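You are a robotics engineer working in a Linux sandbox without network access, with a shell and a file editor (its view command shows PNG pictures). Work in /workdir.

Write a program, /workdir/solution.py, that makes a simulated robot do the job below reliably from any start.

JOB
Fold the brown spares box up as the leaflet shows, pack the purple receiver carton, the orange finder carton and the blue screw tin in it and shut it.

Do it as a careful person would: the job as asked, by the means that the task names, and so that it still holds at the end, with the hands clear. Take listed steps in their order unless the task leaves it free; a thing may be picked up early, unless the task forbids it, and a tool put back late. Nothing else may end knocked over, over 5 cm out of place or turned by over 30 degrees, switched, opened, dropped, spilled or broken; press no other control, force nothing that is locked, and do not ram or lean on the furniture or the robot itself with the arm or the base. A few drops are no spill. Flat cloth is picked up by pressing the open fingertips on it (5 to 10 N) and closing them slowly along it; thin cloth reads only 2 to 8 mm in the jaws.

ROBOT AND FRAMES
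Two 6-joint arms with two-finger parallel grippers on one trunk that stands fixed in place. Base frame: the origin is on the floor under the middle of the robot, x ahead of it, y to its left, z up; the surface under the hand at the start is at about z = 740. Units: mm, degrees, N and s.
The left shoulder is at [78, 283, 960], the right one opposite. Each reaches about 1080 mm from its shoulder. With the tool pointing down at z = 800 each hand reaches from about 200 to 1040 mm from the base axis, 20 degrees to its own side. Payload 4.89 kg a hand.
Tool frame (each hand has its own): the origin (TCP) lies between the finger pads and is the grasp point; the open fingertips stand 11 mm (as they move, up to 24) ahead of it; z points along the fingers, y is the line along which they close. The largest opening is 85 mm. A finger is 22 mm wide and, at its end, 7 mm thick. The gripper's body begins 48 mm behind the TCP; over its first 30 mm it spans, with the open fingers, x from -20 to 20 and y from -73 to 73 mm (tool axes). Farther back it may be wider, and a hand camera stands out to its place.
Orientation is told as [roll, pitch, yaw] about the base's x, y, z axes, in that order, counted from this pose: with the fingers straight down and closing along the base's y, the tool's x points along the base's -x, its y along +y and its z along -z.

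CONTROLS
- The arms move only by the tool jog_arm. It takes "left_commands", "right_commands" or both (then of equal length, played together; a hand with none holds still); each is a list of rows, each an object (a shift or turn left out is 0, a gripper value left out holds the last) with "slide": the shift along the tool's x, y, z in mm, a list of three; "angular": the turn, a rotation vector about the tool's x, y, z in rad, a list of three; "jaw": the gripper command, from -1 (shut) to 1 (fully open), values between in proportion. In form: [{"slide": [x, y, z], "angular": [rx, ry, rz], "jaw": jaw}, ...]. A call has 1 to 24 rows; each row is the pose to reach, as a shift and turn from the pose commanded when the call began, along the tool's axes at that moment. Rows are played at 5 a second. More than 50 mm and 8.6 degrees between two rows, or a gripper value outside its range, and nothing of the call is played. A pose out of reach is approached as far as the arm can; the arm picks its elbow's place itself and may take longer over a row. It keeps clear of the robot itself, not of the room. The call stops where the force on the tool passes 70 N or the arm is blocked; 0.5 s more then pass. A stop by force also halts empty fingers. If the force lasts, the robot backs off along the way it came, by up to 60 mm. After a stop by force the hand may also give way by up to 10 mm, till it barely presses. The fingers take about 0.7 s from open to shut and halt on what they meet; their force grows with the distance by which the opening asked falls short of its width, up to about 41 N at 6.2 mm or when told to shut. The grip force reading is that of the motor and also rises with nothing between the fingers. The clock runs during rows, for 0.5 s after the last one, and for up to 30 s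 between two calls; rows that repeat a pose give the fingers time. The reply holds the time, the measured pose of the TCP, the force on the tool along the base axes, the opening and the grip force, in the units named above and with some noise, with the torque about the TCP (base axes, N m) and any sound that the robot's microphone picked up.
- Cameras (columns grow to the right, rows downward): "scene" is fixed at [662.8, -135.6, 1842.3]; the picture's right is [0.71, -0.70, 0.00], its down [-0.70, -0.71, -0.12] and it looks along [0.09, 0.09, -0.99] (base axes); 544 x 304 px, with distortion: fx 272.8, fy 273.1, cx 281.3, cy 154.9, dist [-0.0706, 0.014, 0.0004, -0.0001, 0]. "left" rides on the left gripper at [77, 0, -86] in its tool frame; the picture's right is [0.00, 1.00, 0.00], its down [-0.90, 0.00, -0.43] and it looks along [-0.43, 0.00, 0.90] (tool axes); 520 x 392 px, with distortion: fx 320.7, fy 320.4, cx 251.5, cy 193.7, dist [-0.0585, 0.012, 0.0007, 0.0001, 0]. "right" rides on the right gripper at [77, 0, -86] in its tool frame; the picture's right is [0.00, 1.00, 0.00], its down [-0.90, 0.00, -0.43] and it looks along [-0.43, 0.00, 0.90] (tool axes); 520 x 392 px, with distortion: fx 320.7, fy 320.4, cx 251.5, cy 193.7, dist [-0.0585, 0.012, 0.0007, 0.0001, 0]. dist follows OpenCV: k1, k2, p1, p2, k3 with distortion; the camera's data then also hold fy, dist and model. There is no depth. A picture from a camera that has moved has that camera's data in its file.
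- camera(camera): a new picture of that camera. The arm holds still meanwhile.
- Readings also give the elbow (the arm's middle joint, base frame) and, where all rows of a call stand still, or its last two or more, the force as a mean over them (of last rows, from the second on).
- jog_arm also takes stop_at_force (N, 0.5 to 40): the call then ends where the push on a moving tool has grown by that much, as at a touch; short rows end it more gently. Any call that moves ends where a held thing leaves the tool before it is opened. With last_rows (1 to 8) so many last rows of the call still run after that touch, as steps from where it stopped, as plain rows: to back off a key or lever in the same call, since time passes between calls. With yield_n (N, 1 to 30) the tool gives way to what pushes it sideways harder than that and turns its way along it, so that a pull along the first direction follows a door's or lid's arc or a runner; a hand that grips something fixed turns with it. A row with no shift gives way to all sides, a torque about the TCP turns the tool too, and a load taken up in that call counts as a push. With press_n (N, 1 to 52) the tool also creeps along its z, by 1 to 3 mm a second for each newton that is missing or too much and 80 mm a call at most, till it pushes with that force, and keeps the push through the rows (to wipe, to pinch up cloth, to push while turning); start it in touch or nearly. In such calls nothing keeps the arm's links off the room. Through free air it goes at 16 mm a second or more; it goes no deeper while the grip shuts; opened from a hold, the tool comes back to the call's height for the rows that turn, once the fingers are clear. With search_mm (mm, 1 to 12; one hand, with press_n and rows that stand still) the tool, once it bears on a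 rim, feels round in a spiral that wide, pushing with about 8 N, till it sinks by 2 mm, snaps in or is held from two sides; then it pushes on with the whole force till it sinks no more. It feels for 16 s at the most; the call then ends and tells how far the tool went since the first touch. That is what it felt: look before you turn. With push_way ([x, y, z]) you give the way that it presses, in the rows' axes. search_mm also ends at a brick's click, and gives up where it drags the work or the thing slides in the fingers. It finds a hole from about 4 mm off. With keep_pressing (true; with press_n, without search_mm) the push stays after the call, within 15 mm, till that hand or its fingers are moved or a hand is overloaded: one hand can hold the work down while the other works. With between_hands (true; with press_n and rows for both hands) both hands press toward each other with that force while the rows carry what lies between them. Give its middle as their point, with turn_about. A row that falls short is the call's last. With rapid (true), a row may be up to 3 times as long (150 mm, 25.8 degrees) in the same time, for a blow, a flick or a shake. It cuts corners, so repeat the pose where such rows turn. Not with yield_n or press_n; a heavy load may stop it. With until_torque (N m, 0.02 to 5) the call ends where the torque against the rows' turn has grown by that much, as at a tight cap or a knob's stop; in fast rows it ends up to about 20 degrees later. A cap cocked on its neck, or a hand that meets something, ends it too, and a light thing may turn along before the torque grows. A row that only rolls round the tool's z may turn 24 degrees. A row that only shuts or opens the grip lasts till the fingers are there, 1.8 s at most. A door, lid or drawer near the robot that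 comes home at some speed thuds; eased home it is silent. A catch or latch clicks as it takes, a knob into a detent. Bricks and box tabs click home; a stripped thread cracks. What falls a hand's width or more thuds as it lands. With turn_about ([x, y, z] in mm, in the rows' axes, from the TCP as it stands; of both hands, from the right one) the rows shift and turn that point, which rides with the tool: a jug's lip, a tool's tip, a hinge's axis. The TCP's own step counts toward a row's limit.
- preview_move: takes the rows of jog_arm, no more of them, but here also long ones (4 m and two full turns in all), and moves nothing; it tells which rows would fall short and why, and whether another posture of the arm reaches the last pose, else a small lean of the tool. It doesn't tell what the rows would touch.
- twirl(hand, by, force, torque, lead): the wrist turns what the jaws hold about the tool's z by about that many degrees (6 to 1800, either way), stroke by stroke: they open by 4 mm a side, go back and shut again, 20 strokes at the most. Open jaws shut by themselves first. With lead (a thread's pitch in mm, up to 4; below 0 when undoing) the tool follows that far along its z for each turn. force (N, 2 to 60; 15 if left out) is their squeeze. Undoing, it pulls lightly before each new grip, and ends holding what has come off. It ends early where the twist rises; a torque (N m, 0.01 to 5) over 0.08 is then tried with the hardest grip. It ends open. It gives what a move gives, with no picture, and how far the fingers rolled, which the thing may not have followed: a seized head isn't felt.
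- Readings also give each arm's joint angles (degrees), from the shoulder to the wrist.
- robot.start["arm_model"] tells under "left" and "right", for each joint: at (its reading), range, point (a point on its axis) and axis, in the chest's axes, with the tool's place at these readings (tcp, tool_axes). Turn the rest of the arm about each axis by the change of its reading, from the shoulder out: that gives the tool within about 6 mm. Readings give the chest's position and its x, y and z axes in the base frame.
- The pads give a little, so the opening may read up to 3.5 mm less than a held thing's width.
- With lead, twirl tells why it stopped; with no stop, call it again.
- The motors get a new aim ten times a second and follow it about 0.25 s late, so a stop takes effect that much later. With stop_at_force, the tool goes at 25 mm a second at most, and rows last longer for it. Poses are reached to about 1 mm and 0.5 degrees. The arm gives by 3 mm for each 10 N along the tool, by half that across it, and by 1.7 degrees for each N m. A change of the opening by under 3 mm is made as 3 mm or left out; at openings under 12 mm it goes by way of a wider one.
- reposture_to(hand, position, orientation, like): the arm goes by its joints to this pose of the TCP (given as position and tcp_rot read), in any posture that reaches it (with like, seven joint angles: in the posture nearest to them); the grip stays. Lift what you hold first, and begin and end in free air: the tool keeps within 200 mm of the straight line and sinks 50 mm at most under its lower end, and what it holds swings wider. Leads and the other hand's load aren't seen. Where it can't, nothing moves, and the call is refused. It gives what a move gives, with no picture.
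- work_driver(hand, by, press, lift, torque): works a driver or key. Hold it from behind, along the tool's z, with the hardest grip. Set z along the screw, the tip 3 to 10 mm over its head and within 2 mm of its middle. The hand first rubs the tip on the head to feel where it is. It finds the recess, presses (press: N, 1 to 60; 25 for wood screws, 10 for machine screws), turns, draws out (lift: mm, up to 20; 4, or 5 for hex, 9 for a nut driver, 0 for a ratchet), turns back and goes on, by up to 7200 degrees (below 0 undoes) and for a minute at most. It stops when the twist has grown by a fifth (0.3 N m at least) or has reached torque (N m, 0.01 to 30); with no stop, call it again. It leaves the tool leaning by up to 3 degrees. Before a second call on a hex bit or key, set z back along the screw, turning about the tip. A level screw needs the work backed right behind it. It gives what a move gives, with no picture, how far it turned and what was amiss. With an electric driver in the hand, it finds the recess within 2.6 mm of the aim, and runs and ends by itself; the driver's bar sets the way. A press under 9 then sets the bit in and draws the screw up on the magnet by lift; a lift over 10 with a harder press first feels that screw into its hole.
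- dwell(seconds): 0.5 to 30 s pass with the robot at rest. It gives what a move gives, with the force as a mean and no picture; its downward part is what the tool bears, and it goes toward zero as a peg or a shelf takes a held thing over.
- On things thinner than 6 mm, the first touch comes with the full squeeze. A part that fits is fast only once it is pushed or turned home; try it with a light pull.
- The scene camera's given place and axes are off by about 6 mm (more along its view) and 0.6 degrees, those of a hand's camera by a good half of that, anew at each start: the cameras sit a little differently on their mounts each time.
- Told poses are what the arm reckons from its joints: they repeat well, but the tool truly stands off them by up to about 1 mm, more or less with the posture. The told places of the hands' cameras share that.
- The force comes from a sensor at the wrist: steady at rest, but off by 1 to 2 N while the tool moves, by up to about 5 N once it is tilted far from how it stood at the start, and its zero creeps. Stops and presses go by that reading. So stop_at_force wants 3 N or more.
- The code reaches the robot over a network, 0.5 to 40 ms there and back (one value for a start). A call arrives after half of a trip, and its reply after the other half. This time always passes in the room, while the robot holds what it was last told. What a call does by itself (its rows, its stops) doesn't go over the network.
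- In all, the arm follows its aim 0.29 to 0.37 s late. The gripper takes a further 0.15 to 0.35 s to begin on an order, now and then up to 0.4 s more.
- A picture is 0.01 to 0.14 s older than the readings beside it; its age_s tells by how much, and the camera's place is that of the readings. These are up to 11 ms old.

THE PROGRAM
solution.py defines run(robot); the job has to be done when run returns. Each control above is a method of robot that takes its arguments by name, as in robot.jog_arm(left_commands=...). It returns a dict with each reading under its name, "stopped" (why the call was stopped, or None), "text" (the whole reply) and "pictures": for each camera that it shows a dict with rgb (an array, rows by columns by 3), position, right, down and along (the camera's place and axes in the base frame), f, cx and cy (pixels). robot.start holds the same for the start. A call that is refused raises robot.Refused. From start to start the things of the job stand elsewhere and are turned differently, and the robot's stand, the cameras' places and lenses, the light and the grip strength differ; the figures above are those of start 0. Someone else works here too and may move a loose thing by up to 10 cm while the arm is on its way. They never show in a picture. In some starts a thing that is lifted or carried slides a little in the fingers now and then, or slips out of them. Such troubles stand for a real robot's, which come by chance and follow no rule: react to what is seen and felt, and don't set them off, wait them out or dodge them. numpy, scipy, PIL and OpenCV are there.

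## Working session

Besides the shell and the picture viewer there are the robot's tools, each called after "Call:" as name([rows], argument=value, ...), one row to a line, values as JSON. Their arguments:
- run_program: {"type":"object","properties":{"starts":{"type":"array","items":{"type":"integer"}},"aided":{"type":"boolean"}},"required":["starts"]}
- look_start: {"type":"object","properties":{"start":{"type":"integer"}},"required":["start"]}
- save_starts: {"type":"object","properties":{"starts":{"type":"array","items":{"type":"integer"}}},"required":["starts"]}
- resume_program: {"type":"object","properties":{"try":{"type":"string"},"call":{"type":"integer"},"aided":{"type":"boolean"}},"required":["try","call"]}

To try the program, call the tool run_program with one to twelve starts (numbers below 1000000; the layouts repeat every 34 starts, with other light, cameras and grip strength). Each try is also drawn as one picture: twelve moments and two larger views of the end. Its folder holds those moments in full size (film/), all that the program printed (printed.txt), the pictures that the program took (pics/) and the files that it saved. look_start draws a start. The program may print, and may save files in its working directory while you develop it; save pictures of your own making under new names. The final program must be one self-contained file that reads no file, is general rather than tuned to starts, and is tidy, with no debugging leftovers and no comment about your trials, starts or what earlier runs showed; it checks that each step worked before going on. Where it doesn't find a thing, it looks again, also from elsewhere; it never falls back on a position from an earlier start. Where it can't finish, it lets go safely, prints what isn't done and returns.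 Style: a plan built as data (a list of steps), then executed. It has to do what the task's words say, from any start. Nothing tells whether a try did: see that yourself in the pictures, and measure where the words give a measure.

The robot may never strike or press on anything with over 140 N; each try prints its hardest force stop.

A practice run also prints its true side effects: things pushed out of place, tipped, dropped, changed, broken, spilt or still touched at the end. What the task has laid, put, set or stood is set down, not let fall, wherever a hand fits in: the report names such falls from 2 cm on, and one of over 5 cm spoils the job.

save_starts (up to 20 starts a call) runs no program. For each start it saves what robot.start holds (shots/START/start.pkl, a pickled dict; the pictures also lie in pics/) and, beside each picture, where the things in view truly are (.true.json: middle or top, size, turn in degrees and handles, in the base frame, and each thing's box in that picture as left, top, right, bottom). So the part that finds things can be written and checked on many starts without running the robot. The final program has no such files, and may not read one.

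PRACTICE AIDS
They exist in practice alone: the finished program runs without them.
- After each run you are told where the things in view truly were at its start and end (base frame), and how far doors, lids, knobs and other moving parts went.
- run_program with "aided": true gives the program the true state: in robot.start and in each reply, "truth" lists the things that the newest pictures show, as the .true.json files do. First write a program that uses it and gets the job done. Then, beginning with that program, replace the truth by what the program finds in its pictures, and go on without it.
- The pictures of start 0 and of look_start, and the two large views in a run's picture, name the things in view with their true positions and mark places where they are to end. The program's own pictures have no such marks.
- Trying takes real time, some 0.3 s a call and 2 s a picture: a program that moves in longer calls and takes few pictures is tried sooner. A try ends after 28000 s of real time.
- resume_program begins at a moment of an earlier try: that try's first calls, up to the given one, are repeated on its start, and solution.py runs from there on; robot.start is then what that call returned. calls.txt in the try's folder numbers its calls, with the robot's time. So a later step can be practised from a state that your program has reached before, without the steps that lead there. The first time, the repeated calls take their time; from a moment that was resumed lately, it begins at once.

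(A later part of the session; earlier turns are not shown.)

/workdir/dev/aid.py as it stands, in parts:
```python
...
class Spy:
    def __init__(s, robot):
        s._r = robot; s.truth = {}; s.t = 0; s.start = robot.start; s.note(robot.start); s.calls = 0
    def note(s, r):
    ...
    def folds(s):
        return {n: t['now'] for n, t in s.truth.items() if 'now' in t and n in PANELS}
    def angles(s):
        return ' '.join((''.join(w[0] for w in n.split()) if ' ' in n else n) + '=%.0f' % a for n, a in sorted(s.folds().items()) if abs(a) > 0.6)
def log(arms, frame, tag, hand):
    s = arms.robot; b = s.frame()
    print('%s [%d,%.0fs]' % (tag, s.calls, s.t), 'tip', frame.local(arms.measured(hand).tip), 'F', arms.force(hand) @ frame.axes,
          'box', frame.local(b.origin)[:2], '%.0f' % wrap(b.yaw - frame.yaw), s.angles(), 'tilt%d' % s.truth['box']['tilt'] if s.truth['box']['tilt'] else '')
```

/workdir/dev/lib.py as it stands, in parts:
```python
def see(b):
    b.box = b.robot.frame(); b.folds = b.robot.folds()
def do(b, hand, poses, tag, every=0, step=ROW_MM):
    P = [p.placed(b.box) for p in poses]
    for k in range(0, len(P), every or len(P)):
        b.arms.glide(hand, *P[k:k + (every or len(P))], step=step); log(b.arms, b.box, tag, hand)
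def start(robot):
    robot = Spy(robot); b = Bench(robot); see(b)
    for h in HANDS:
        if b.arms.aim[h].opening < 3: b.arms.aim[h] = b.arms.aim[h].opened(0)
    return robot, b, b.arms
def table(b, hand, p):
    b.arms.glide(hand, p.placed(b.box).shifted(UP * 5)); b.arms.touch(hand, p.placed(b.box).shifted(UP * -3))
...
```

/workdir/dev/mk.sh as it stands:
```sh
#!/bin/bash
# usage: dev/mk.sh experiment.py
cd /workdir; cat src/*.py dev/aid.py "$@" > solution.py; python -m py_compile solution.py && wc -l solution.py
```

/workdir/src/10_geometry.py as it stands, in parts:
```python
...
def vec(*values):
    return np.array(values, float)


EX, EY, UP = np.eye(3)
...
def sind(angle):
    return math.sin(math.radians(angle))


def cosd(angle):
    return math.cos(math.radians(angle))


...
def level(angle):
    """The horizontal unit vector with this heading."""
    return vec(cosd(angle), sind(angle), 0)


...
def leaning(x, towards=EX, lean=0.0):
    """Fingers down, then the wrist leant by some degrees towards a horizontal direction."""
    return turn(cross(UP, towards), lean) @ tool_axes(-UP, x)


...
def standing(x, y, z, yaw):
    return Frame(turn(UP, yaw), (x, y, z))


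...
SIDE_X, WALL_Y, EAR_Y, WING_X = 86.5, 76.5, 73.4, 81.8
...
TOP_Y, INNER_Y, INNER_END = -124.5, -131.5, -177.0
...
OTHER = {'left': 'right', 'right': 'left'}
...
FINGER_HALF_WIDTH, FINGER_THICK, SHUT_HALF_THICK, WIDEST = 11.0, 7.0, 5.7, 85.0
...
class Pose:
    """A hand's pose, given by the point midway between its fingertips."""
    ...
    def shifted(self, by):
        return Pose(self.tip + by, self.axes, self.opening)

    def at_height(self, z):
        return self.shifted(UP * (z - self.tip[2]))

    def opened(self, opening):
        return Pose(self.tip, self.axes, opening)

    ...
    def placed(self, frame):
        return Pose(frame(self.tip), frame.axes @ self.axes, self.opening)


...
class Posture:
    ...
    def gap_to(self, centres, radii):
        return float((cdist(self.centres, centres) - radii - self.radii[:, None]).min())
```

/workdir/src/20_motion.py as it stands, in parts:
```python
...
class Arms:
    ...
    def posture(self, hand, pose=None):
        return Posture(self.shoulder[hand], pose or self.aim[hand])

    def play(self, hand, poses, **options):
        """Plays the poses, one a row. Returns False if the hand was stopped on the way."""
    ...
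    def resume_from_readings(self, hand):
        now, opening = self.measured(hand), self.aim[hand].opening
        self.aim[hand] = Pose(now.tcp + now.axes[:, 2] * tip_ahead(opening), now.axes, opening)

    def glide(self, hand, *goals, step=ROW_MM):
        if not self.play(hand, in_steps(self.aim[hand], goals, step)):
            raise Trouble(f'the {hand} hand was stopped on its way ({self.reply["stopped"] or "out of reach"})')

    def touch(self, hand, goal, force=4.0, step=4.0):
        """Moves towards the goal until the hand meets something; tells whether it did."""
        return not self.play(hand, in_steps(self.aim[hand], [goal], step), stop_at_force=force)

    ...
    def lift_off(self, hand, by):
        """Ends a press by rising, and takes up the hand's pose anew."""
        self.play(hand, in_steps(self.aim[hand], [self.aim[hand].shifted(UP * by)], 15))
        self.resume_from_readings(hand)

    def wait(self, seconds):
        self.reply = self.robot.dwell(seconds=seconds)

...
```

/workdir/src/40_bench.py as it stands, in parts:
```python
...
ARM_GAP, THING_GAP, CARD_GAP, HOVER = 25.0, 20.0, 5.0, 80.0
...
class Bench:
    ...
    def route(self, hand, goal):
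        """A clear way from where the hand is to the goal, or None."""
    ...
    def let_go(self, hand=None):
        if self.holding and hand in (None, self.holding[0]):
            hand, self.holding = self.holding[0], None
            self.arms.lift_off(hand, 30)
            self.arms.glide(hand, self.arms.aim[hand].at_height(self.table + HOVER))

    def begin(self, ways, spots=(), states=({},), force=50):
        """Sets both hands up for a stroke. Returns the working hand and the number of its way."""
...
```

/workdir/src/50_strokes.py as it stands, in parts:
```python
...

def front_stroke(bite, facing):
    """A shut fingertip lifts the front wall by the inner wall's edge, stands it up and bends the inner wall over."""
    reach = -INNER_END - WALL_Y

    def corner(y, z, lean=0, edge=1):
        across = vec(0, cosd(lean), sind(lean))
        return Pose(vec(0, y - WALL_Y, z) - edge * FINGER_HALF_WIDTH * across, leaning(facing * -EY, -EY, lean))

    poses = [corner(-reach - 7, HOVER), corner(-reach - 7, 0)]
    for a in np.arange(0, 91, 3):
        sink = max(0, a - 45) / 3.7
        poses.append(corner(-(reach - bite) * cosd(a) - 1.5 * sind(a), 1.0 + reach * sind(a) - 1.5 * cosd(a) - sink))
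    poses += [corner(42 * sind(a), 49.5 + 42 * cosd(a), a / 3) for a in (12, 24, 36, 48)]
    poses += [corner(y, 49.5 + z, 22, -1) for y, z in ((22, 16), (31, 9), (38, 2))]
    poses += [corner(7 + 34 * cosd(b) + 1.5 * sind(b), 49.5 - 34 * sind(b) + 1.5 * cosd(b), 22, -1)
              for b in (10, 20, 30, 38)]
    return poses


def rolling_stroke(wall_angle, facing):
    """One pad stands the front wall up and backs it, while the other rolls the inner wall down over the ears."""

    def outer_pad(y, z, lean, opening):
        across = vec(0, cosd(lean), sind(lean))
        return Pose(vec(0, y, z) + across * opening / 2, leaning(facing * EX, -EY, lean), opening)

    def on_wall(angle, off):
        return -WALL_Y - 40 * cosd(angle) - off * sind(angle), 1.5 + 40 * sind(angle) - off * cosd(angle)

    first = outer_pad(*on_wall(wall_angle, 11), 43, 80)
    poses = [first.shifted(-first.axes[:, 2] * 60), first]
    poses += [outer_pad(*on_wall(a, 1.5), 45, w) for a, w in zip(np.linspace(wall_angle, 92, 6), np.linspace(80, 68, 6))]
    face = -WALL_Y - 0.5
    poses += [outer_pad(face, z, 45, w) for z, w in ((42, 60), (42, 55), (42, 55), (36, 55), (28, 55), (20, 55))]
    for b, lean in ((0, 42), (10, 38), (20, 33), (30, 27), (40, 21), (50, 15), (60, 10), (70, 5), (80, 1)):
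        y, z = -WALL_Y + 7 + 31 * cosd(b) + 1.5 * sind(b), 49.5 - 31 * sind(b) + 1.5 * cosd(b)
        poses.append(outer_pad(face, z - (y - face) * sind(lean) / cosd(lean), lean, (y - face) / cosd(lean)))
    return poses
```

Call:
resume_program(try="022_start19", call=23, aided=true)

```text
start 19: the program ran to its end; ended at 184 s after 51 calls; force stops 0; side effects: none; picture: runs/023_start19/film.png
truly, at the start (base frame, mm): brown spares box middle [778.0, 56.0, 741.0], turned 178.0 degrees; purple receiver carton middle [867.0, 408.0, 749.0], turned 27.0 degrees; brown spares box inside top [778.0, 54.0, 743.0], turned 178.0 degrees; orange finder carton middle [685.0, 304.0, 749.0], turned 140.0 degrees; blue screw tin middle [878.0, -311.0, 749.0], turned 46.0 degrees; brown spares box right lid wing middle [672.0, -140.0, 741.0], turned to 0.0 degrees (shut 90.0, open 0.0); brown spares box right back ear middle [665.0, -41.0, 741.0], turned to 0.0 degrees (shut 90.0, open 0.0); brown spares box lid middle [772.0, -140.0, 741.0], turned to 0.0 degrees (shut 90.0, open 0.0); brown spares box right side middle [668.0, 59.0, 741.0], turned to 0.0 degrees (shut 90.0, open 0.0); brown spares box back wall middle [775.0, -45.0, 741.0], turned to -0.0 degrees (shut 90.0, open 0.0); brown spares box lid flap middle [769.0, -231.0, 741.0], turned to 0.0 degrees (shut 90.0, open 0.0); brown spares box right front ear middle [671.0, 162.0, 741.0], turned to -0.0 degrees (shut 90.0, open 0.0); brown spares box inner wall middle [783.0, 211.0, 741.0], turned to 0.0 degrees (shut 90.0, open 0.0); brown spares box left lid wing middle [872.0, -147.0, 741.0], turned to 0.0 degrees (shut 90.0, open 0.0)
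truly, at the end (base frame, mm): brown spares box middle [724.0, 38.0, 742.0], turned -178.0 degrees; purple receiver carton middle [867.0, 408.0, 749.0], turned 27.0 degrees; brown spares box inside top [724.0, 36.0, 743.0], turned -178.0 degrees; orange finder carton middle [685.0, 304.0, 749.0], turned 140.0 degrees; blue screw tin middle [878.0, -311.0, 749.0], turned 46.0 degrees; brown spares box left back ear middle [788.0, -36.0, 768.0], turned to 84.6 degrees (shut 90.0, open 0.0); brown spares box right front ear middle [662.0, 113.0, 768.0], turned to 82.7 degrees (shut 90.0, open 0.0); brown spares box right side middle [636.0, 35.0, 766.0], turned to 85.2 degrees (shut 90.0, open 0.0); brown spares box back wall middle [727.0, -63.0, 742.0], turned to 0.0 degrees (shut 90.0, open 0.0); brown spares box front wall middle [721.0, 139.0, 742.0], turned to 0.0 degrees (shut 90.0, open 0.0); brown spares box left side middle [813.0, 40.0, 766.0], turned to 85.4 degrees (shut 90.0, open 0.0); brown spares box left front ear middle [782.0, 118.0, 768.0], turned to 79.0 degrees (shut 90.0, open 0.0); brown spares box wall top middle [720.0, 166.0, 742.0], turned to 0.6 degrees (shut 90.0, open 0.0); brown spares box left lid wing middle [830.0, -158.0, 742.0], turned to 0.0 degrees (shut 90.0, open 0.0); brown spares box right back ear middle [665.0, -39.0, 768.0], turned to 85.3 degrees (shut 90.0, open 0.0); brown spares box lid middle [730.0, -158.0, 742.0], turned to -0.0 degrees (shut 90.0, open 0.0)
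truly, parts that move: brown spares box right lid wing turns from 90 (shut) to 0 (open) degrees: 0 at the start, 0 to 0 on the way, 0 at the end; brown spares box right back ear turns from 90 (shut) to 0 (open) degrees: 0 at the start, -49.5 to 160.5 on the way, 85.3 at the end; brown spares box lid turns from 90 (shut) to 0 (open) degrees: 0 at the start, -0.1 to 0 on the way, -0 at the end; brown spares box right side turns from 90 (shut) to 0 (open) degrees: 0 at the start, 0 to 151.9 on the way, 85.2 at the end; brown spares box back wall turns from 90 (shut) to 0 (open) degrees: -0 at the start, -0 to 0.1 on the way, 0 at the end; brown spares box lid flap turns from 90 (shut) to 0 (open) degrees: 0 at the start, 0 to 0 on the way, 0 at the end; brown spares box right front ear turns from 90 (shut) to 0 (open) degrees: -0 at the start, -49.5 to 163.1 on the way, 82.7 at the end; brown spares box inner wall turns from 90 (shut) to 0 (open) degrees: 0 at the start, 0 to 0 on the way, -0 at the end
bite [11,77s] tip [-145.1   -1.2    2.3] F [-23.   -0.5   0. ] box [-0. -1.] 1 ls=2 rbe=-26 rfe=-26 rs=91 
lift [12,81s] tip [-71.7   0.4  26.2] F [-4.3 -1.2  4.9] box [ 1. -1.] 1 lbe=-2 lfe=-2 ls=136 rbe=-26 rfe=-26 rs=91 
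push [13,82s] tip [-69.    0.3  23.3] F [-9.8 -0.4 10.2] box [ 1. -1.] 1 lbe=-13 lfe=-13 ls=142 rbe=-26 rfe=-26 rs=91 
push [14,83s] tip [-66.8   0.3  20.4] F [-11.7   0.8  16.8] box [ 1. -1.] 1 lbe=-26 lfe=-26 ls=147 rbe=-26 rfe=-26 rs=91 
wait [15,103s] tip [-63.8  -0.2  14.7] F [-5.5 -0.5  7.8] box [-0. -2.] 1 lbe=-69 lfe=-69 ls=158 rbe=-26 rfe=-26 rs=91 
back [16,105s] tip [-115.2    0.6   79. ] F [ 0.1 -0.6  0.8] box [-0. -2.] 1 lbe=-39 lfe=-39 ls=94 rbe=-26 rfe=-26 rs=91 
left front ear [19,115s] tip [-58.7 -42.8  12.9] F [ 0.6 -0.8 -0.3] box [0. 0.] 0 lbe=-39 lfe=156 ls=88 rbe=-26 rfe=-26 rs=91 top=1 
back [20,117s] tip [ -58.  -102.2   79.6] F [-0.4  0.9  0. ] box [0. 0.] 0 lbe=-39 lfe=79 ls=87 rbe=-26 rfe=-26 rs=91 top=1 
right front ear [28,134s] tip [ 60.9 -42.7  13.3] F [-0.1 -1.4  0. ] box [-2.   0.1] 0 lbe=-39 lfe=79 ls=87 rbe=-26 rfe=163 rs=86 top=1 
back [29,136s] tip [  61.1 -102.    79.2] F [ 0.3 -0.3 -0.7] box [-3.   0.1] 0 lbe=-39 lfe=79 ls=87 rbe=-26 rfe=83 rs=85 top=1 
right back ear [39,161s] tip [63.  44.1 14.6] F [-0.5  0.7  0.4] box [-1.  0.] 0 lbe=-39 lfe=79 ls=87 rbe=160 rfe=83 rs=86 top=1 
back [40,163s] tip [ 62.4 103.3  80.2] F [0.5 0.4 0. ] box [-1.  0.] 0 lbe=-39 lfe=79 ls=87 rbe=85 rfe=83 rs=85 top=1 
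left back ear [48,180s] tip [-64.4  42.2  13.4] F [0.5 0.4 0.4] box [0. 0.] 0 lbe=166 lfe=79 ls=86 rbe=85 rfe=83 rs=85 
back [49,182s] tip [-62.7 103.7  79.6] F [ 0.2 -0.   0. ] box [0. 0.] 0 lbe=85 lfe=79 ls=85 rbe=85 rfe=83 rs=85
```

```bash
cd /workdir; tail -1 runs/023_start19/calls.txt
cat > dev/e3.py <<'E'
def run(robot):
    robot, b, a = start(robot)
    ways = [front_stroke(3.0, f) for f in (1, -1)]
    hand, k = b.begin(ways, [(0, 45), (0, 30)]); see(b)
    w = ways[k]; table(b, hand, w[1])
    do(b, hand, w[2:3], 'bite', step=5); do(b, hand, w[3:33], 'lift'); do(b, hand, w[33:], 'bend', every=2)
    a.wait(10); log(b.arms, b.box, 'wait', hand)
    do(b, hand, [w[-1].shifted(vec(0, 0, 25)), w[-1].shifted(vec(0, -10, 55)), w[-1].shifted(vec(0, -10, 100))], 'back', step=10); see(b)
    ways = [rolling_stroke(b.folds['front'], f) for f in (1, -1)]
    hand, k = b.begin(ways, [(0, 45), (0, 30)]); see(b)
    w = ways[k]
    do(b, hand, w[1:8], 'up'); robot.camera(camera=hand)
    for j in range(8, len(w), 3):
        do(b, hand, w[j:j + 3], 'roll')
    robot.camera(camera=hand); robot.camera(camera=OTHER[hand])
    e = Pose(vec(0, -73, 18), leaning(w[-1].axes[:, 0]), 0)
    do(b, hand, [e] * 5, 'pinch'); print(a.reply[hand + '_opening'], a.reply[hand + '_grasp_force'])
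    do(b, hand, [e.opened(30)] * 5, 'open')
    do(b, hand, [e.opened(30).at_height(140)], 'off')
    robot.camera(camera=hand)
    b.let_go(); log(a, b.box, 'end', hand)
E
dev/mk.sh dev/lib.py dev/e3.py
```

```text
74 184.2 s jog_arm
696 solution.py
```

Call:
resume_program(try="023_start19", call=74, aided=true)

```text
start 19: the program ran to its end; ended at 243 s after 34 calls; force stops 0; side effects: none; picture: runs/024_start19/film.png
truly, at the start (base frame, mm): brown spares box middle [778.0, 56.0, 741.0], turned 178.0 degrees; purple receiver carton middle [867.0, 408.0, 749.0], turned 27.0 degrees; brown spares box inside top [778.0, 54.0, 743.0], turned 178.0 degrees; orange finder carton middle [685.0, 304.0, 749.0], turned 140.0 degrees; blue screw tin middle [878.0, -311.0, 749.0], turned 46.0 degrees; brown spares box right lid wing middle [672.0, -140.0, 741.0], turned to 0.0 degrees (shut 90.0, open 0.0); brown spares box right back ear middle [665.0, -41.0, 741.0], turned to 0.0 degrees (shut 90.0, open 0.0); brown spares box lid middle [772.0, -140.0, 741.0], turned to 0.0 degrees (shut 90.0, open 0.0); brown spares box right side middle [668.0, 59.0, 741.0], turned to 0.0 degrees (shut 90.0, open 0.0); brown spares box back wall middle [775.0, -45.0, 741.0], turned to -0.0 degrees (shut 90.0, open 0.0); brown spares box lid flap middle [769.0, -231.0, 741.0], turned to 0.0 degrees (shut 90.0, open 0.0); brown spares box right front ear middle [671.0, 162.0, 741.0], turned to -0.0 degrees (shut 90.0, open 0.0); brown spares box inner wall middle [783.0, 211.0, 741.0], turned to 0.0 degrees (shut 90.0, open 0.0); brown spares box left lid wing middle [872.0, -147.0, 741.0], turned to 0.0 degrees (shut 90.0, open 0.0)
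truly, at the end (base frame, mm): brown spares box middle [725.0, 37.0, 742.0], turned -178.0 degrees; purple receiver carton middle [867.0, 408.0, 749.0], turned 27.0 degrees; brown spares box inside top [725.0, 35.0, 743.0], turned -178.0 degrees; orange finder carton middle [685.0, 304.0, 749.0], turned 140.0 degrees; blue screw tin middle [878.0, -311.0, 749.0], turned 46.0 degrees; brown spares box right back ear middle [668.0, -41.0, 766.0], turned to 85.3 degrees (shut 90.0, open 0.0); brown spares box left back ear middle [788.0, -36.0, 766.0], turned to 84.5 degrees (shut 90.0, open 0.0); brown spares box inner wall middle [721.0, 123.0, 797.0], turned to 59.1 degrees (shut 90.0, open 0.0); brown spares box back wall middle [729.0, -64.0, 742.0], turned to 0.0 degrees (shut 90.0, open 0.0); brown spares box wall top middle [720.0, 144.0, 782.0], turned to 40.6 degrees (shut 90.0, open 0.0); brown spares box right side middle [638.0, 33.0, 766.0], turned to 88.4 degrees (shut 90.0, open 0.0); brown spares box left side middle [812.0, 41.0, 766.0], turned to 88.4 degrees (shut 90.0, open 0.0); brown spares box front wall middle [721.0, 129.0, 760.0], turned to 51.2 degrees (shut 90.0, open 0.0); brown spares box left front ear middle [780.0, 115.0, 766.0], turned to 86.0 degrees (shut 90.0, open 0.0); brown spares box right front ear middle [664.0, 110.0, 766.0], turned to 86.0 degrees (shut 90.0, open 0.0); brown spares box lid middle [733.0, -159.0, 742.0], turned to -0.0 degrees (shut 90.0, open 0.0)
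truly, parts that move: brown spares box right lid wing turns from 90 (shut) to 0 (open) degrees: 0 at the start, 0 to 0 on the way, 0 at the end; brown spares box right back ear turns from 90 (shut) to 0 (open) degrees: 0 at the start, -26.5 to 160.5 on the way, 85.3 at the end; brown spares box lid turns from 90 (shut) to 0 (open) degrees: 0 at the start, -0.1 to 0 on the way, -0 at the end; brown spares box right side turns from 90 (shut) to 0 (open) degrees: 0 at the start, 0 to 90.8 on the way, 88.4 at the end; brown spares box back wall turns from 90 (shut) to 0 (open) degrees: -0 at the start, -0 to 0.1 on the way, 0 at the end; brown spares box lid flap turns from 90 (shut) to 0 (open) degrees: 0 at the start, 0 to 0 on the way, 0 at the end; brown spares box right front ear turns from 90 (shut) to 0 (open) degrees: -0 at the start, -26.5 to 163.1 on the way, 86 at the end; brown spares box inner wall turns from 90 (shut) to 0 (open) degrees: 0 at the start, 0 to 110.1 on the way, 59.1 at the end
0.8 -5.2 -0.1] box [-2.   0.1] 0 front=91 inner=12 lbe=85 lfe=94 ls=83 rbe=85 rfe=95 rs=84 top=14 
bend [12,206s] tip [  0.2 -56.2  76.1] F [ 0.1 -3.   3.1] box [-2.   0.1] 0 front=91 inner=13 lbe=85 lfe=101 ls=83 rbe=85 rfe=103 rs=84 top=35 
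bend [13,207s] tip [  0.3 -36.   64.2] F [ 0.5 -5.5  5.3] box [-2.   0.1] 0 front=92 inner=13 lbe=85 lfe=101 ls=84 rbe=85 rfe=104 rs=84 top=62 
bend [14,208s] tip [ -0.8 -26.5  55.1] F [ 0.5 -4.7 12. ] box [-2.   0.1] 0 front=91 inner=43 lbe=85 lfe=101 ls=84 rbe=85 rfe=104 rs=84 top=53 
bend [15,209s] tip [  0.1 -28.1  38.7] F [-0.1 -0.5  4. ] box [-2.   0.1] 0 front=90 inner=62 lbe=85 lfe=94 ls=86 rbe=85 rfe=94 rs=86 top=60 
bend [16,210s] tip [  0.3 -30.2  35.3] F [-1.   0.5  3.5] box [-2.   0.1] 0 front=90 inner=65 lbe=85 lfe=93 ls=86 rbe=85 rfe=93 rs=86 top=64 
wait [17,221s] tip [  0.6 -30.4  34.9] F [-0.4 -0.1  3.1] box [-2.   0.1] 0 front=89 inner=65 lbe=85 lfe=92 ls=86 rbe=85 rfe=92 rs=86 top=64 
back [18,224s] tip [  0.2 -41.1 133.5] F [-0.3 -0.1 -0.6] box [-2.   0.1] 0 front=50 inner=36 lbe=85 lfe=84 ls=86 rbe=85 rfe=84 rs=86 top=36 
up [20,229s] tip [  0.2 -53.   65.4] F [-0.7 -3.6  1. ] box [0. 0.] 0 front=89 inner=36 lbe=85 lfe=90 ls=86 rbe=85 rfe=90 rs=86 top=36 
roll [22,230s] tip [  0.4 -57.5  61.2] F [ 0.5 -2.3  1.5] box [0. 0.] 0 front=90 inner=36 lbe=85 lfe=91 ls=86 rbe=85 rfe=91 rs=86 top=36 
roll [23,231s] tip [  0.4 -57.7  40.6] F [-0.7 -2.9  3.9] box [0. 0.] 0 front=90 inner=40 lbe=85 lfe=91 ls=86 rbe=85 rfe=91 rs=86 top=42 
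roll [24,233s] tip [  0.5 -58.5  29. ] F [-1.4 -1.8  1.7] box [-1.  0.] 0 front=91 inner=55 lbe=85 lfe=93 ls=87 rbe=85 rfe=93 rs=86 top=58 
roll [25,234s] tip [  0.8 -63.4  22.7] F [ 0.3 -4.7  0.9] box [-1.  0.] 0 front=91 inner=73 lbe=85 lfe=93 ls=88 rbe=85 rfe=93 rs=88 top=70 
roll [26,235s] tip [  0.4 -70.2  19.3] F [ 0.3 -2.9  2. ] box [-1.  0.] 0 front=89 inner=91 lbe=85 lfe=90 ls=88 rbe=85 rfe=90 rs=88 top=78 
pinch [29,237s] tip [  0.3 -73.2  19.5] F [ 0.6 -1.4  5.1] box [-1.  0.] 0 front=90 inner=110 lbe=85 lfe=90 ls=88 rbe=85 rfe=90 rs=88 top=70 
9.1 13.9
open [30,240s] tip [  0.8 -71.7  17.8] F [-1.2  1.5  1.2] box [-1.  0.] 0 front=88 inner=97 lbe=85 lfe=89 ls=88 rbe=85 rfe=89 rs=88 top=62 
off [31,241s] tip [  0.3 -72.7 139.3] F [ 0.1 -0.6 -0.5] box [-1.  0.] 0 front=51 inner=59 lbe=85 lfe=86 ls=88 rbe=85 rfe=86 rs=88 top=41 
end [34,243s] tip [ -0.8 -72.6 138.1] F [-0.1 -0.3  0.2] box [2.  0.9] 0 front=51 inner=59 lbe=84 lfe=86 ls=88 rbe=85 rfe=86 rs=88 top=41
```

```bash
cd /workdir; sed -n '98,106p' runs/024_start19/calls.txt | tr '\n' ';'
cat > dev/e4.py <<'E'
def run(robot):
    robot, b, a = start(robot); hand = 'left'
    a.aim[hand] = Pose(b.box(vec(0, -73, 18)), a.aim[hand].axes, 0)
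    a.resume_from_readings(hand)
    e = a.aim[hand]
    for k in range(0, 5):
        a.play(hand, [e.shifted(UP * -2.5 * k)] * 3); log(a, b.box, 'down', hand); print(a.reply[hand + '_opening'], a.reply[hand + '_grasp_force'])
    a.play(hand, [e.opened(30)] * 5); log(a, b.box, 'open', hand)
    a.glide(hand, e.opened(30).at_height(880)); log(a, b.box, 'off', hand)
    robot.camera(camera=hand)
    a.lift_off('right', 30); a.glide('right', a.aim['right'].at_height(820)); log(a, b.box, 'end', hand)
E
dev/mk.sh dev/lib.py dev/e4.py
```

```text
98 232.7 s jog_arm;99 233.9 s jog_arm;100 235.1 s jog_arm;101 235.2 s camera;102 235.2 s camera;103 237.4 s jog_arm;104 239.9 s jog_arm;105 241.1 s jog_arm;106 241.1 s camera;686 solution.py
```

Call:
resume_program(try="024_start19", call=103, aided=true)

```text
start 19: the program ran to its end; ended at 249 s after 10 calls; force stops 0; side effects: none; picture: runs/025_start19/film.png
truly, at the start (base frame, mm): brown spares box middle [778.0, 56.0, 741.0], turned 178.0 degrees; purple receiver carton middle [867.0, 408.0, 749.0], turned 27.0 degrees; brown spares box inside top [778.0, 54.0, 743.0], turned 178.0 degrees; orange finder carton middle [685.0, 304.0, 749.0], turned 140.0 degrees; blue screw tin middle [878.0, -311.0, 749.0], turned 46.0 degrees; brown spares box right lid wing middle [672.0, -140.0, 741.0], turned to 0.0 degrees (shut 90.0, open 0.0); brown spares box right back ear middle [665.0, -41.0, 741.0], turned to 0.0 degrees (shut 90.0, open 0.0); brown spares box lid middle [772.0, -140.0, 741.0], turned to 0.0 degrees (shut 90.0, open 0.0); brown spares box right side middle [668.0, 59.0, 741.0], turned to 0.0 degrees (shut 90.0, open 0.0); brown spares box back wall middle [775.0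, -45.0, 741.0], turned to -0.0 degrees (shut 90.0, open 0.0); brown spares box lid flap middle [769.0, -231.0, 741.0], turned to 0.0 degrees (shut 90.0, open 0.0); brown spares box right front ear middle [671.0, 162.0, 741.0], turned to -0.0 degrees (shut 90.0, open 0.0); brown spares box inner wall middle [783.0, 211.0, 741.0], turned to 0.0 degrees (shut 90.0, open 0.0); brown spares box left lid wing middle [872.0, -147.0, 741.0], turned to 0.0 degrees (shut 90.0, open 0.0)
truly, at the end (base frame, mm): brown spares box middle [726.0, 37.0, 742.0], turned -178.0 degrees; purple receiver carton middle [867.0, 408.0, 749.0], turned 27.0 degrees; brown spares box inside top [726.0, 35.0, 743.0], turned -178.0 degrees; orange finder carton middle [685.0, 304.0, 749.0], turned 140.0 degrees; blue screw tin middle [878.0, -311.0, 749.0], turned 46.0 degrees; brown spares box right back ear middle [669.0, -41.0, 766.0], turned to 85.3 degrees (shut 90.0, open 0.0); brown spares box left back ear middle [789.0, -36.0, 766.0], turned to 84.6 degrees (shut 90.0, open 0.0); brown spares box inner wall middle [722.0, 122.0, 795.0], turned to 64.2 degrees (shut 90.0, open 0.0); brown spares box back wall middle [730.0, -64.0, 742.0], turned to 0.0 degrees (shut 90.0, open 0.0); brown spares box wall top middle [721.0, 144.0, 783.0], turned to 40.6 degrees (shut 90.0, open 0.0); brown spares box right side middle [639.0, 34.0, 766.0], turned to 88.4 degrees (shut 90.0, open 0.0); brown spares box left side middle [813.0, 41.0, 766.0], turned to 88.4 degrees (shut 90.0, open 0.0); brown spares box front wall middle [722.0, 129.0, 760.0], turned to 51.4 degrees (shut 90.0, open 0.0); brown spares box left front ear middle [780.0, 115.0, 766.0], turned to 86.0 degrees (shut 90.0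, open 0.0); brown spares box right front ear middle [665.0, 110.0, 766.0], turned to 86.0 degrees (shut 90.0, open 0.0); brown spares box lid middle [734.0, -159.0, 741.0], turned to -0.0 degrees (shut 90.0, open 0.0)
truly, parts that move: brown spares box right lid wing turns from 90 (shut) to 0 (open) degrees: 0 at the start, 0 to 0 on the way, 0 at the end; brown spares box right back ear turns from 90 (shut) to 0 (open) degrees: 0 at the start, 0 to 85.3 on the way, 85.3 at the end; brown spares box lid turns from 90 (shut) to 0 (open) degrees: 0 at the start, 0 to 0 on the way, -0 at the end; brown spares box right side turns from 90 (shut) to 0 (open) degrees: 0 at the start, 0 to 88.4 on the way, 88.4 at the end; brown spares box back wall turns from 90 (shut) to 0 (open) degrees: -0 at the start, -0 to -0 on the way, 0 at the end; brown spares box lid flap turns from 90 (shut) to 0 (open) degrees: 0 at the start, 0 to 0 on the way, 0 at the end; brown spares box right front ear turns from 90 (shut) to 0 (open) degrees: -0 at the start, -0 to 104 on the way, 86 at the end; brown spares box inner wall turns from 90 (shut) to 0 (open) degrees: 0 at the start, 0 to 110.1 on the way, 64.2 at the end
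down [1,239s] tip [  1.4 -72.9  19.6] F [ 0.8 -2.7  5.5] box [0. 0.] 0 front=90 inner=110 lbe=85 lfe=90 ls=88 rbe=85 rfe=90 rs=88 top=70 
9.1 13.9
down [2,240s] tip [  1.4 -72.9  19.6] F [ 3.5 -4.4 10.1] box [0. 0.] 0 front=90 inner=110 lbe=85 lfe=90 ls=88 rbe=85 rfe=90 rs=88 top=70 
9.1 14.1
down [3,241s] tip [  1.3 -72.8  19.5] F [ 5.2 -5.1 15.9] box [0. 0.] 0 front=90 inner=110 lbe=85 lfe=90 ls=88 rbe=85 rfe=90 rs=88 top=70 
9.1 14.4
down [4,243s] tip [  0.9 -72.7  17.4] F [ 2.6 -5.2 17.1] box [0. 0.] 0 front=90 inner=110 lbe=85 lfe=90 ls=88 rbe=85 rfe=90 rs=88 top=70 
9.7 23.6
down [5,244s] tip [  0.9 -72.8  17.3] F [ 3.5 -3.4 21.4] box [0. 0.] 0 front=90 inner=110 lbe=85 lfe=90 ls=88 rbe=85 rfe=90 rs=88 top=70 
9.7 23.8
open [6,246s] tip [  1.9 -72.3  17.3] F [-0.2  0.9  1.4] box [0. 0.] 0 front=88 inner=96 lbe=85 lfe=89 ls=88 rbe=85 rfe=89 rs=88 top=64 
off [7,247s] tip [  1.3 -72.6 137.7] F [ 0.5 -0.  -0.5] box [0. 0.] 0 front=52 inner=64 lbe=85 lfe=86 ls=88 rbe=85 rfe=86 rs=88 top=41 
end [10,249s] tip [  0.5 -72.  136.3] F [ 0.5 -0.3 -0.7] box [2.  0.9] 0 front=51 inner=64 lbe=85 lfe=86 ls=88 rbe=85 rfe=86 rs=88 top=41
```

```bash
cd /workdir; cat > dev/e4.py <<'E'
def run(robot):
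    robot, b, a = start(robot); hand = 'left'
    a.aim[hand] = Pose(b.box(vec(0, -73, 18)), a.aim[hand].axes, 0)
    a.resume_from_readings(hand); a.aim['right'] = a.aim['right'].opened(0)
    a.lift_off('right', 30); a.glide('right', a.aim['right'].at_height(820)); see(b)
    best = None; me = a.posture('left')
    for x in (-60, 60):
        for d in range(0, 360, 20):
            for lean in (30, 40, 50):
                for f in (1, -1):
                    t = level(d); p = Pose(vec(x, -71, 52 + 11 * sind(lean)) - t * 11 * cosd(lean), leaning(f * t, t, lean)).placed(b.box)
                    q = a.posture('right', p)
                    if q.possible:
                        g = q.gap_to(me.centres, me.radii) - lean * 0.3
                        if not best or g > best[0]: best = g, p, x, d, lean, f
    print(best[0], best[2:]); p = best[1]
    a.glide('right', *b.route('right', p.shifted(UP * 12)))
    a.touch('right', p.shifted(UP * -8)); log(a, b.box, 'touch', 'right')
    for k in range(1, 6):
        a.glide('right', *[a.aim['right'].shifted(UP * -2)] * 2); log(a, b.box, 'down', 'right')
    a.lift_off('right', 30)
    e = a.aim[hand]
    a.play(hand, [e.opened(30)] * 5); log(a, b.box, 'open', hand)
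    a.glide(hand, e.opened(30).at_height(880)); log(a, b.box, 'off', hand)
    robot.camera(camera=hand)
E
dev/mk.sh dev/lib.py dev/e4.py
```

```text
700 solution.py
```

Call:
resume_program(try="024_start19", call=103, aided=true)

```text
start 19: the program crashed; ended at 240 s after 2 calls; force stops 0; side effects: pz box front is still touched; pz box inner is still touched; picture: runs/026_start19/film.png
truly, at the start (base frame, mm): brown spares box middle [778.0, 56.0, 741.0], turned 178.0 degrees; purple receiver carton middle [867.0, 408.0, 749.0], turned 27.0 degrees; brown spares box inside top [778.0, 54.0, 743.0], turned 178.0 degrees; orange finder carton middle [685.0, 304.0, 749.0], turned 140.0 degrees; blue screw tin middle [878.0, -311.0, 749.0], turned 46.0 degrees; brown spares box right lid wing middle [672.0, -140.0, 741.0], turned to 0.0 degrees (shut 90.0, open 0.0); brown spares box right back ear middle [665.0, -41.0, 741.0], turned to 0.0 degrees (shut 90.0, open 0.0); brown spares box lid middle [772.0, -140.0, 741.0], turned to 0.0 degrees (shut 90.0, open 0.0); brown spares box right side middle [668.0, 59.0, 741.0], turned to 0.0 degrees (shut 90.0, open 0.0); brown spares box back wall middle [775.0, -45.0, 741.0], turned to -0.0 degrees (shut 90.0, open 0.0); brown spares box lid flap middle [769.0, -231.0, 741.0], turned to 0.0 degrees (shut 90.0, open 0.0); brown spares box right front ear middle [671.0, 162.0, 741.0], turned to -0.0 degrees (shut 90.0, open 0.0); brown spares box inner wall middle [783.0, 211.0, 741.0], turned to 0.0 degrees (shut 90.0, open 0.0); brown spares box left lid wing middle [872.0, -147.0, 741.0], turned to 0.0 degrees (shut 90.0, open 0.0)
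truly, at the end (base frame, mm): brown spares box middle [728.0, 37.0, 741.0], turned -178.0 degrees; purple receiver carton middle [867.0, 408.0, 749.0], turned 27.0 degrees; brown spares box inside top [728.0, 35.0, 743.0], turned -178.0 degrees; orange finder carton middle [685.0, 304.0, 749.0], turned 140.0 degrees; blue screw tin middle [878.0, -311.0, 749.0], turned 46.0 degrees; brown spares box wall top middle [725.0, 110.0, 791.0], turned to 70.0 degrees (shut 90.0, open 0.0); brown spares box inner wall middle [725.0, 107.0, 768.0], turned to 110.1 degrees (shut 90.0, open 0.0); brown spares box front wall middle [725.0, 114.0, 766.0], turned to 90.0 degrees (shut 90.0, open 0.0); brown spares box right front ear middle [667.0, 108.0, 766.0], turned to 89.6 degrees (shut 90.0, open 0.0); brown spares box left front ear middle [783.0, 113.0, 766.0], turned to 89.6 degrees (shut 90.0, open 0.0); brown spares box right back ear middle [671.0, -40.0, 766.0], turned to 85.3 degrees (shut 90.0, open 0.0); brown spares box left back ear middle [791.0, -36.0, 766.0], turned to 84.6 degrees (shut 90.0, open 0.0); brown spares box back wall middle [732.0, -64.0, 741.0], turned to -0.0 degrees (shut 90.0, open 0.0); brown spares box right side middle [641.0, 34.0, 766.0], turned to 88.4 degrees (shut 90.0, open 0.0); brown spares box left side middle [815.0, 40.0, 766.0], turned to 88.4 degrees (shut 90.0, open 0.0); brown spares box lid middle [735.0, -159.0, 741.0], turned to 0.0 degrees (shut 90.0, open 0.0)
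truly, parts that move: brown spares box right lid wing turns from 90 (shut) to 0 (open) degrees: 0 at the start, 0 to 0 on the way, 0 at the end; brown spares box right back ear turns from 90 (shut) to 0 (open) degrees: 0 at the start, 0 to 85.3 on the way, 85.3 at the end; brown spares box lid turns from 90 (shut) to 0 (open) degrees: 0 at the start, 0 to 0 on the way, 0 at the end; brown spares box right side turns from 90 (shut) to 0 (open) degrees: 0 at the start, 0 to 88.4 on the way, 88.4 at the end; brown spares box back wall turns from 90 (shut) to 0 (open) degrees: -0 at the start, -0 to -0 on the way, -0 at the end; brown spares box lid flap turns from 90 (shut) to 0 (open) degrees: 0 at the start, 0 to 0 on the way, 0 at the end; brown spares box right front ear turns from 90 (shut) to 0 (open) degrees: -0 at the start, -0 to 89.6 on the way, 89.6 at the end; brown spares box inner wall turns from 90 (shut) to 0 (open) degrees: 0 at the start, 0 to 110.1 on the way, 110.1 at the end
7.876916485811009 (-60, 120, 50, 1)
Traceback (most recent call last):
  File "solution.py", line 692, in run
    a.glide('right', *b.route('right', p.shifted(UP * 12)))
    ~~~~~~~^^^^^^^^^^^^^^^^^^^^^^^^^^^^^^^^^^^^^^^^^^^^^^^^
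TypeError: Value after * must be an iterable, not NoneType
```

```bash
cd /workdir; python - <<'E'
p='src/50_strokes.py'; s=open(p).read()
a=s.index("def front_stroke"); b=s.index("def rolling_stroke")
s=s[:a]+'''def front_stroke(bite, facing):
    """A shut fingertip lifts the front wall by the inner wall's edge, stands it up and creases its top."""
    axes, reach = leaning(facing * -EY), -INNER_END - WALL_Y

    def corner(y, z):
        return Pose(vec(0, y - WALL_Y - FINGER_HALF_WIDTH, z), axes)

    poses = [corner(-reach - 7, HOVER), corner(-reach - 7, 0)]
    for a in np.arange(0, 91, 3):
        sink = max(0, a - 45) * 0.6
        poses.append(corner(-(reach - bite) * cosd(a) - 1.5 * sind(a), 1.0 + reach * sind(a) - 1.5 * cosd(a) - sink))
    poses += [corner(24 * sind(a), 49.5 + 24 * cosd(a)) for a in range(15, 91, 15)]
    return poses + [corner(24, 48)]


'''+s[b:]
s=s.replace("first = outer_pad(*on_wall(wall_angle, 11), 43, 80)","first = outer_pad(*on_wall(wall_angle, 11), 45, 80)")
s=s.replace("outer_pad(*on_wall(a, 1.5), 45, w)","outer_pad(*on_wall(a, 1.5), 48, w)").replace("np.linspace(80, 68, 6)","np.linspace(80, 72, 6)")
s=s.replace("outer_pad(face, z, 45, w) for z, w in ((42, 60), (42, 55), (42, 55), (36, 55), (28, 55), (20, 55))","outer_pad(face, z, 48, w) for z, w in ((44, 62), (44, 54), (44, 54), (36, 55), (27, 56), (18, 56))")
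open(p,'w').write(s)
E
cat > dev/e3.py <<'E'
def run(robot):
    robot, b, a = start(robot)
    ways = [front_stroke(3.0, f) for f in (1, -1)]
    hand, k = b.begin(ways, [(0, 45), (0, 30)]); see(b)
    w = ways[k]; table(b, hand, w[1])
    do(b, hand, w[2:3], 'bite', step=5); do(b, hand, w[3:33], 'lift'); do(b, hand, w[33:], 'bend', every=2)
    a.wait(10); log(b.arms, b.box, 'wait', hand)
    do(b, hand, [w[-1].shifted(vec(0, -5, 20)), w[-1].shifted(vec(0, -35, 50)), w[-1].shifted(vec(0, -60, 70))], 'back', step=10); see(b)
    ways = [rolling_stroke(b.folds['front'], f) for f in (1, -1)]
    hand, k = b.begin(ways, [(0, 45), (0, 30)]); see(b)
    w = ways[k]
    do(b, hand, w[1:8], 'up')
    for j in range(8, len(w), 3):
        do(b, hand, w[j:j + 3], 'roll')
    e = Pose(vec(0, -73, 18), leaning(w[-1].axes[:, 0]), 0)
    do(b, hand, [e] * 5, 'pinch'); print(a.reply[hand + '_opening'], a.reply[hand + '_grasp_force'])
    do(b, hand, [e.opened(30)] * 5, 'open')
    do(b, hand, [e.opened(30).at_height(140)], 'off')
    robot.camera(camera=hand)
    b.let_go(); log(a, b.box, 'end', hand)
E
sed -i 's/ls=//' /dev/null; dev/mk.sh dev/lib.py dev/e3.py
```

```text
691 solution.pysed: couldn't edit /dev/null: not a regular file
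```

Call:
resume_program(try="023_start19", call=74, aided=true)

```text
start 19: the program ran to its end; ended at 243 s after 29 calls; force stops 0; side effects: none; picture: runs/027_start19/film.png
truly, at the start (base frame, mm): brown spares box middle [778.0, 56.0, 741.0], turned 178.0 degrees; purple receiver carton middle [867.0, 408.0, 749.0], turned 27.0 degrees; brown spares box inside top [778.0, 54.0, 743.0], turned 178.0 degrees; orange finder carton middle [685.0, 304.0, 749.0], turned 140.0 degrees; blue screw tin middle [878.0, -311.0, 749.0], turned 46.0 degrees; brown spares box right lid wing middle [672.0, -140.0, 741.0], turned to 0.0 degrees (shut 90.0, open 0.0); brown spares box right back ear middle [665.0, -41.0, 741.0], turned to 0.0 degrees (shut 90.0, open 0.0); brown spares box lid middle [772.0, -140.0, 741.0], turned to 0.0 degrees (shut 90.0, open 0.0); brown spares box right side middle [668.0, 59.0, 741.0], turned to 0.0 degrees (shut 90.0, open 0.0); brown spares box back wall middle [775.0, -45.0, 741.0], turned to -0.0 degrees (shut 90.0, open 0.0); brown spares box lid flap middle [769.0, -231.0, 741.0], turned to 0.0 degrees (shut 90.0, open 0.0); brown spares box right front ear middle [671.0, 162.0, 741.0], turned to -0.0 degrees (shut 90.0, open 0.0); brown spares box inner wall middle [783.0, 211.0, 741.0], turned to 0.0 degrees (shut 90.0, open 0.0); brown spares box left lid wing middle [872.0, -147.0, 741.0], turned to 0.0 degrees (shut 90.0, open 0.0)
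truly, at the end (base frame, mm): brown spares box middle [725.0, 38.0, 742.0], turned -178.0 degrees; purple receiver carton middle [867.0, 408.0, 749.0], turned 27.0 degrees; brown spares box inside top [725.0, 36.0, 743.0], turned -178.0 degrees; orange finder carton middle [685.0, 304.0, 749.0], turned 140.0 degrees; blue screw tin middle [878.0, -311.0, 749.0], turned 46.0 degrees; brown spares box left back ear middle [788.0, -36.0, 765.0], turned to 84.6 degrees (shut 90.0, open 0.0); brown spares box inner wall middle [721.0, 123.0, 801.0], turned to 32.1 degrees (shut 90.0, open 0.0); brown spares box right back ear middle [669.0, -40.0, 765.0], turned to 85.3 degrees (shut 90.0, open 0.0); brown spares box back wall middle [730.0, -63.0, 742.0], turned to -0.0 degrees (shut 90.0, open 0.0); brown spares box left side middle [812.0, 41.0, 766.0], turned to 90.2 degrees (shut 90.0, open 0.0); brown spares box wall top middle [721.0, 142.0, 783.0], turned to 56.0 degrees (shut 90.0, open 0.0); brown spares box right side middle [639.0, 34.0, 766.0], turned to 90.4 degrees (shut 90.0, open 0.0); brown spares box front wall middle [721.0, 129.0, 761.0], turned to 52.1 degrees (shut 90.0, open 0.0); brown spares box left front ear middle [779.0, 114.0, 765.0], turned to 87.5 degrees (shut 90.0, open 0.0); brown spares box right front ear middle [665.0, 109.0, 765.0], turned to 87.7 degrees (shut 90.0, open 0.0); brown spares box lid middle [734.0, -159.0, 741.0], turned to 0.0 degrees (shut 90.0, open 0.0)
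truly, parts that move: brown spares box right lid wing turns from 90 (shut) to 0 (open) degrees: 0 at the start, 0 to 0 on the way, 0 at the end; brown spares box right back ear turns from 90 (shut) to 0 (open) degrees: 0 at the start, 0 to 85.3 on the way, 85.3 at the end; brown spares box lid turns from 90 (shut) to 0 (open) degrees: 0 at the start, 0 to 0 on the way, 0 at the end; brown spares box right side turns from 90 (shut) to 0 (open) degrees: 0 at the start, 0 to 90.4 on the way, 90.4 at the end; brown spares box back wall turns from 90 (shut) to 0 (open) degrees: -0 at the start, -0 to -0 on the way, -0 at the end; brown spares box lid flap turns from 90 (shut) to 0 (open) degrees: 0 at the start, 0 to 0 on the way, 0 at the end; brown spares box right front ear turns from 90 (shut) to 0 (open) degrees: -0 at the start, -0 to 101.1 on the way, 87.7 at the end; brown spares box inner wall turns from 90 (shut) to 0 (open) degrees: 0 at the start, 0 to 61.9 on the way, 32.1 at the end
bite [8,198s] tip [   0.2 -188.5    0.3] F [ 1.5 -9.4  3.2] box [-1.  0.] 0 lbe=85 lfe=79 ls=85 rbe=85 rfe=83 rs=85 
lift [10,205s] tip [  0.9 -88.9  74.7] F [-1.1 -2.8  1.8] box [-1.  0.] 0 front=79 inner=6 lbe=85 lfe=88 ls=83 rbe=85 rfe=88 rs=84 top=27 
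bend [11,206s] tip [  0.4 -76.5  71. ] F [-0.1 -3.1  2.3] box [-1.  0.] 0 front=91 inner=6 lbe=85 lfe=92 ls=83 rbe=85 rfe=92 rs=84 top=26 
bend [12,207s] tip [  0.5 -67.4  63.1] F [ 0.1 -4.4  4.5] box [-1.  0.] 0 front=91 inner=10 lbe=85 lfe=99 ls=83 rbe=85 rfe=101 rs=84 top=50 
bend [13,208s] tip [  0.5 -64.   54.7] F [ 1.  -3.8 11.2] box [-1.  0.] 0 front=91 inner=27 lbe=85 lfe=99 ls=84 rbe=85 rfe=101 rs=84 top=60 
bend [14,209s] tip [  0.4 -64.   54.3] F [ 4.2 -5.3 15.3] box [-1.  0.] 0 front=91 inner=27 lbe=85 lfe=99 ls=84 rbe=85 rfe=100 rs=84 top=61 
wait [15,219s] tip [  0.1 -63.5  53.3] F [ 3.2 -4.3 13.8] box [-2.   0.1] 0 front=91 inner=19 lbe=85 lfe=100 ls=86 rbe=85 rfe=101 rs=86 top=70 
back [16,222s] tip [  -0.  -123.4  117.9] F [-0.5 -0.1 -0.2] box [-2.   0.1] 0 front=52 inner=11 lbe=85 lfe=84 ls=86 rbe=85 rfe=84 rs=86 top=40 
up [18,229s] tip [  0.5 -52.9  68. ] F [-0.7 -3.9  0. ] box [0. 0.] 0 front=90 inner=11 lbe=85 lfe=91 ls=86 rbe=85 rfe=92 rs=85 top=39 
roll [19,230s] tip [  0.5 -59.3  64.3] F [-0.9 -1.9  1.3] box [0. 0.] 0 front=90 inner=11 lbe=85 lfe=91 ls=86 rbe=85 rfe=91 rs=85 top=39 
roll [20,231s] tip [  0.3 -59.7  40. ] F [-0.7 -5.5  4.9] box [0. 0.] 0 front=91 inner=17 lbe=85 lfe=94 ls=86 rbe=85 rfe=94 rs=86 top=60 
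roll [21,232s] tip [  0.7 -58.8  29.1] F [ 0.6 -3.9  4.6] box [0. 0.] 0 front=91 inner=24 lbe=85 lfe=94 ls=88 rbe=85 rfe=94 rs=89 top=84 
roll [22,234s] tip [  0.9 -63.2  23.4] F [ 0.6 -3.8  2.6] box [0. 0.] 0 front=90 inner=40 lbe=85 lfe=91 ls=90 rbe=85 rfe=92 rs=90 top=97 
roll [23,236s] tip [  0.8 -68.1  20.7] F [-0.9  1.5  5.3] box [0. 0.] 0 front=90 inner=60 lbe=85 lfe=90 ls=90 rbe=85 rfe=90 rs=90 top=97 
pinch [24,238s] tip [  0.7 -68.8  20.8] F [1.3 6.4 6.4] box [0. 0.] 0 front=89 inner=62 lbe=85 lfe=90 ls=90 rbe=85 rfe=90 rs=90 top=97 
19.9 18.1
open [25,240s] tip [  0.4 -71.9  19.1] F [-1.1  3.   2.1] box [0. 0.] 0 front=89 inner=59 lbe=85 lfe=90 ls=90 rbe=85 rfe=90 rs=90 top=97 
off [26,241s] tip [  1.  -73.2 139.1] F [ 0.3 -0.3  0.3] box [0. 0.] 0 front=52 inner=32 lbe=85 lfe=88 ls=90 rbe=85 rfe=88 rs=90 top=56 
end [29,243s] tip [ -0.  -73.3 138. ] F [ 0.   0.1 -0.6] box [ 2.  -0.1] 0 front=52 inner=32 lbe=85 lfe=88 ls=90 rbe=85 rfe=88 rs=90 top=56
```

```bash
cd /workdir; sed -n '94,99p' runs/027_start19/calls.txt | tr '\n' ';'
python - <<'E'
p='/workdir/dev/aid.py'; s=open(p).read()
s=s.replace("s.angles(), 'tilt","'op %.1f/%.0f' % (arms.reply[hand + '_opening'], arms.reply[hand + '_grasp_force']), s.angles(), 'tilt")
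s=s.replace("if abs(a) > 0.6)","if abs(a) > 0.6 and (not s.only or any(k in n for k in s.only)))").replace("s.calls = 0","s.calls = 0; s.only = ()")
open(p,'w').write(s)
E
cat > dev/e4.py <<'E'
def run(robot):
    robot, b, a = start(robot); hand = 'left'; robot.only = ('front', 'top', 'inner')
    b.box = standing(727, 38, 740, -178); log(a, b.box, 'start', hand)
    x = a.aim[hand].axes[:, 0] @ b.box.axes; x = EX * np.sign(x[0])
    def P(w, z, lean=0): return Pose(vec(0, -77.5, z) + vec(0, cosd(lean), sind(lean)) * w / 2, leaning(x, -EY, lean), w)
    for p in (P(30, 15, 8), P(29, 11, 4), P(28, 7), P(24, 7), P(20, 8), P(16, 9), P(12, 10), P(8, 10)):
        do(b, hand, [p] * 3, 'roll')
    e = P(10, 10)
    do(b, hand, [e.opened(0)] * 5, 'pinch')
    do(b, hand, [e.opened(30)] * 5, 'open')
    do(b, hand, [e.opened(30).at_height(140)], 'off')
    robot.camera(camera=hand)
    a.lift_off('right', 30)
E
dev/mk.sh dev/lib.py dev/e4.py
```

```text
94 231.2 s jog_arm;95 232.4 s jog_arm;96 234.3 s jog_arm;97 236.1 s jog_arm;98 237.8 s jog_arm;99 240.0 s jog_arm;684 solution.py
```

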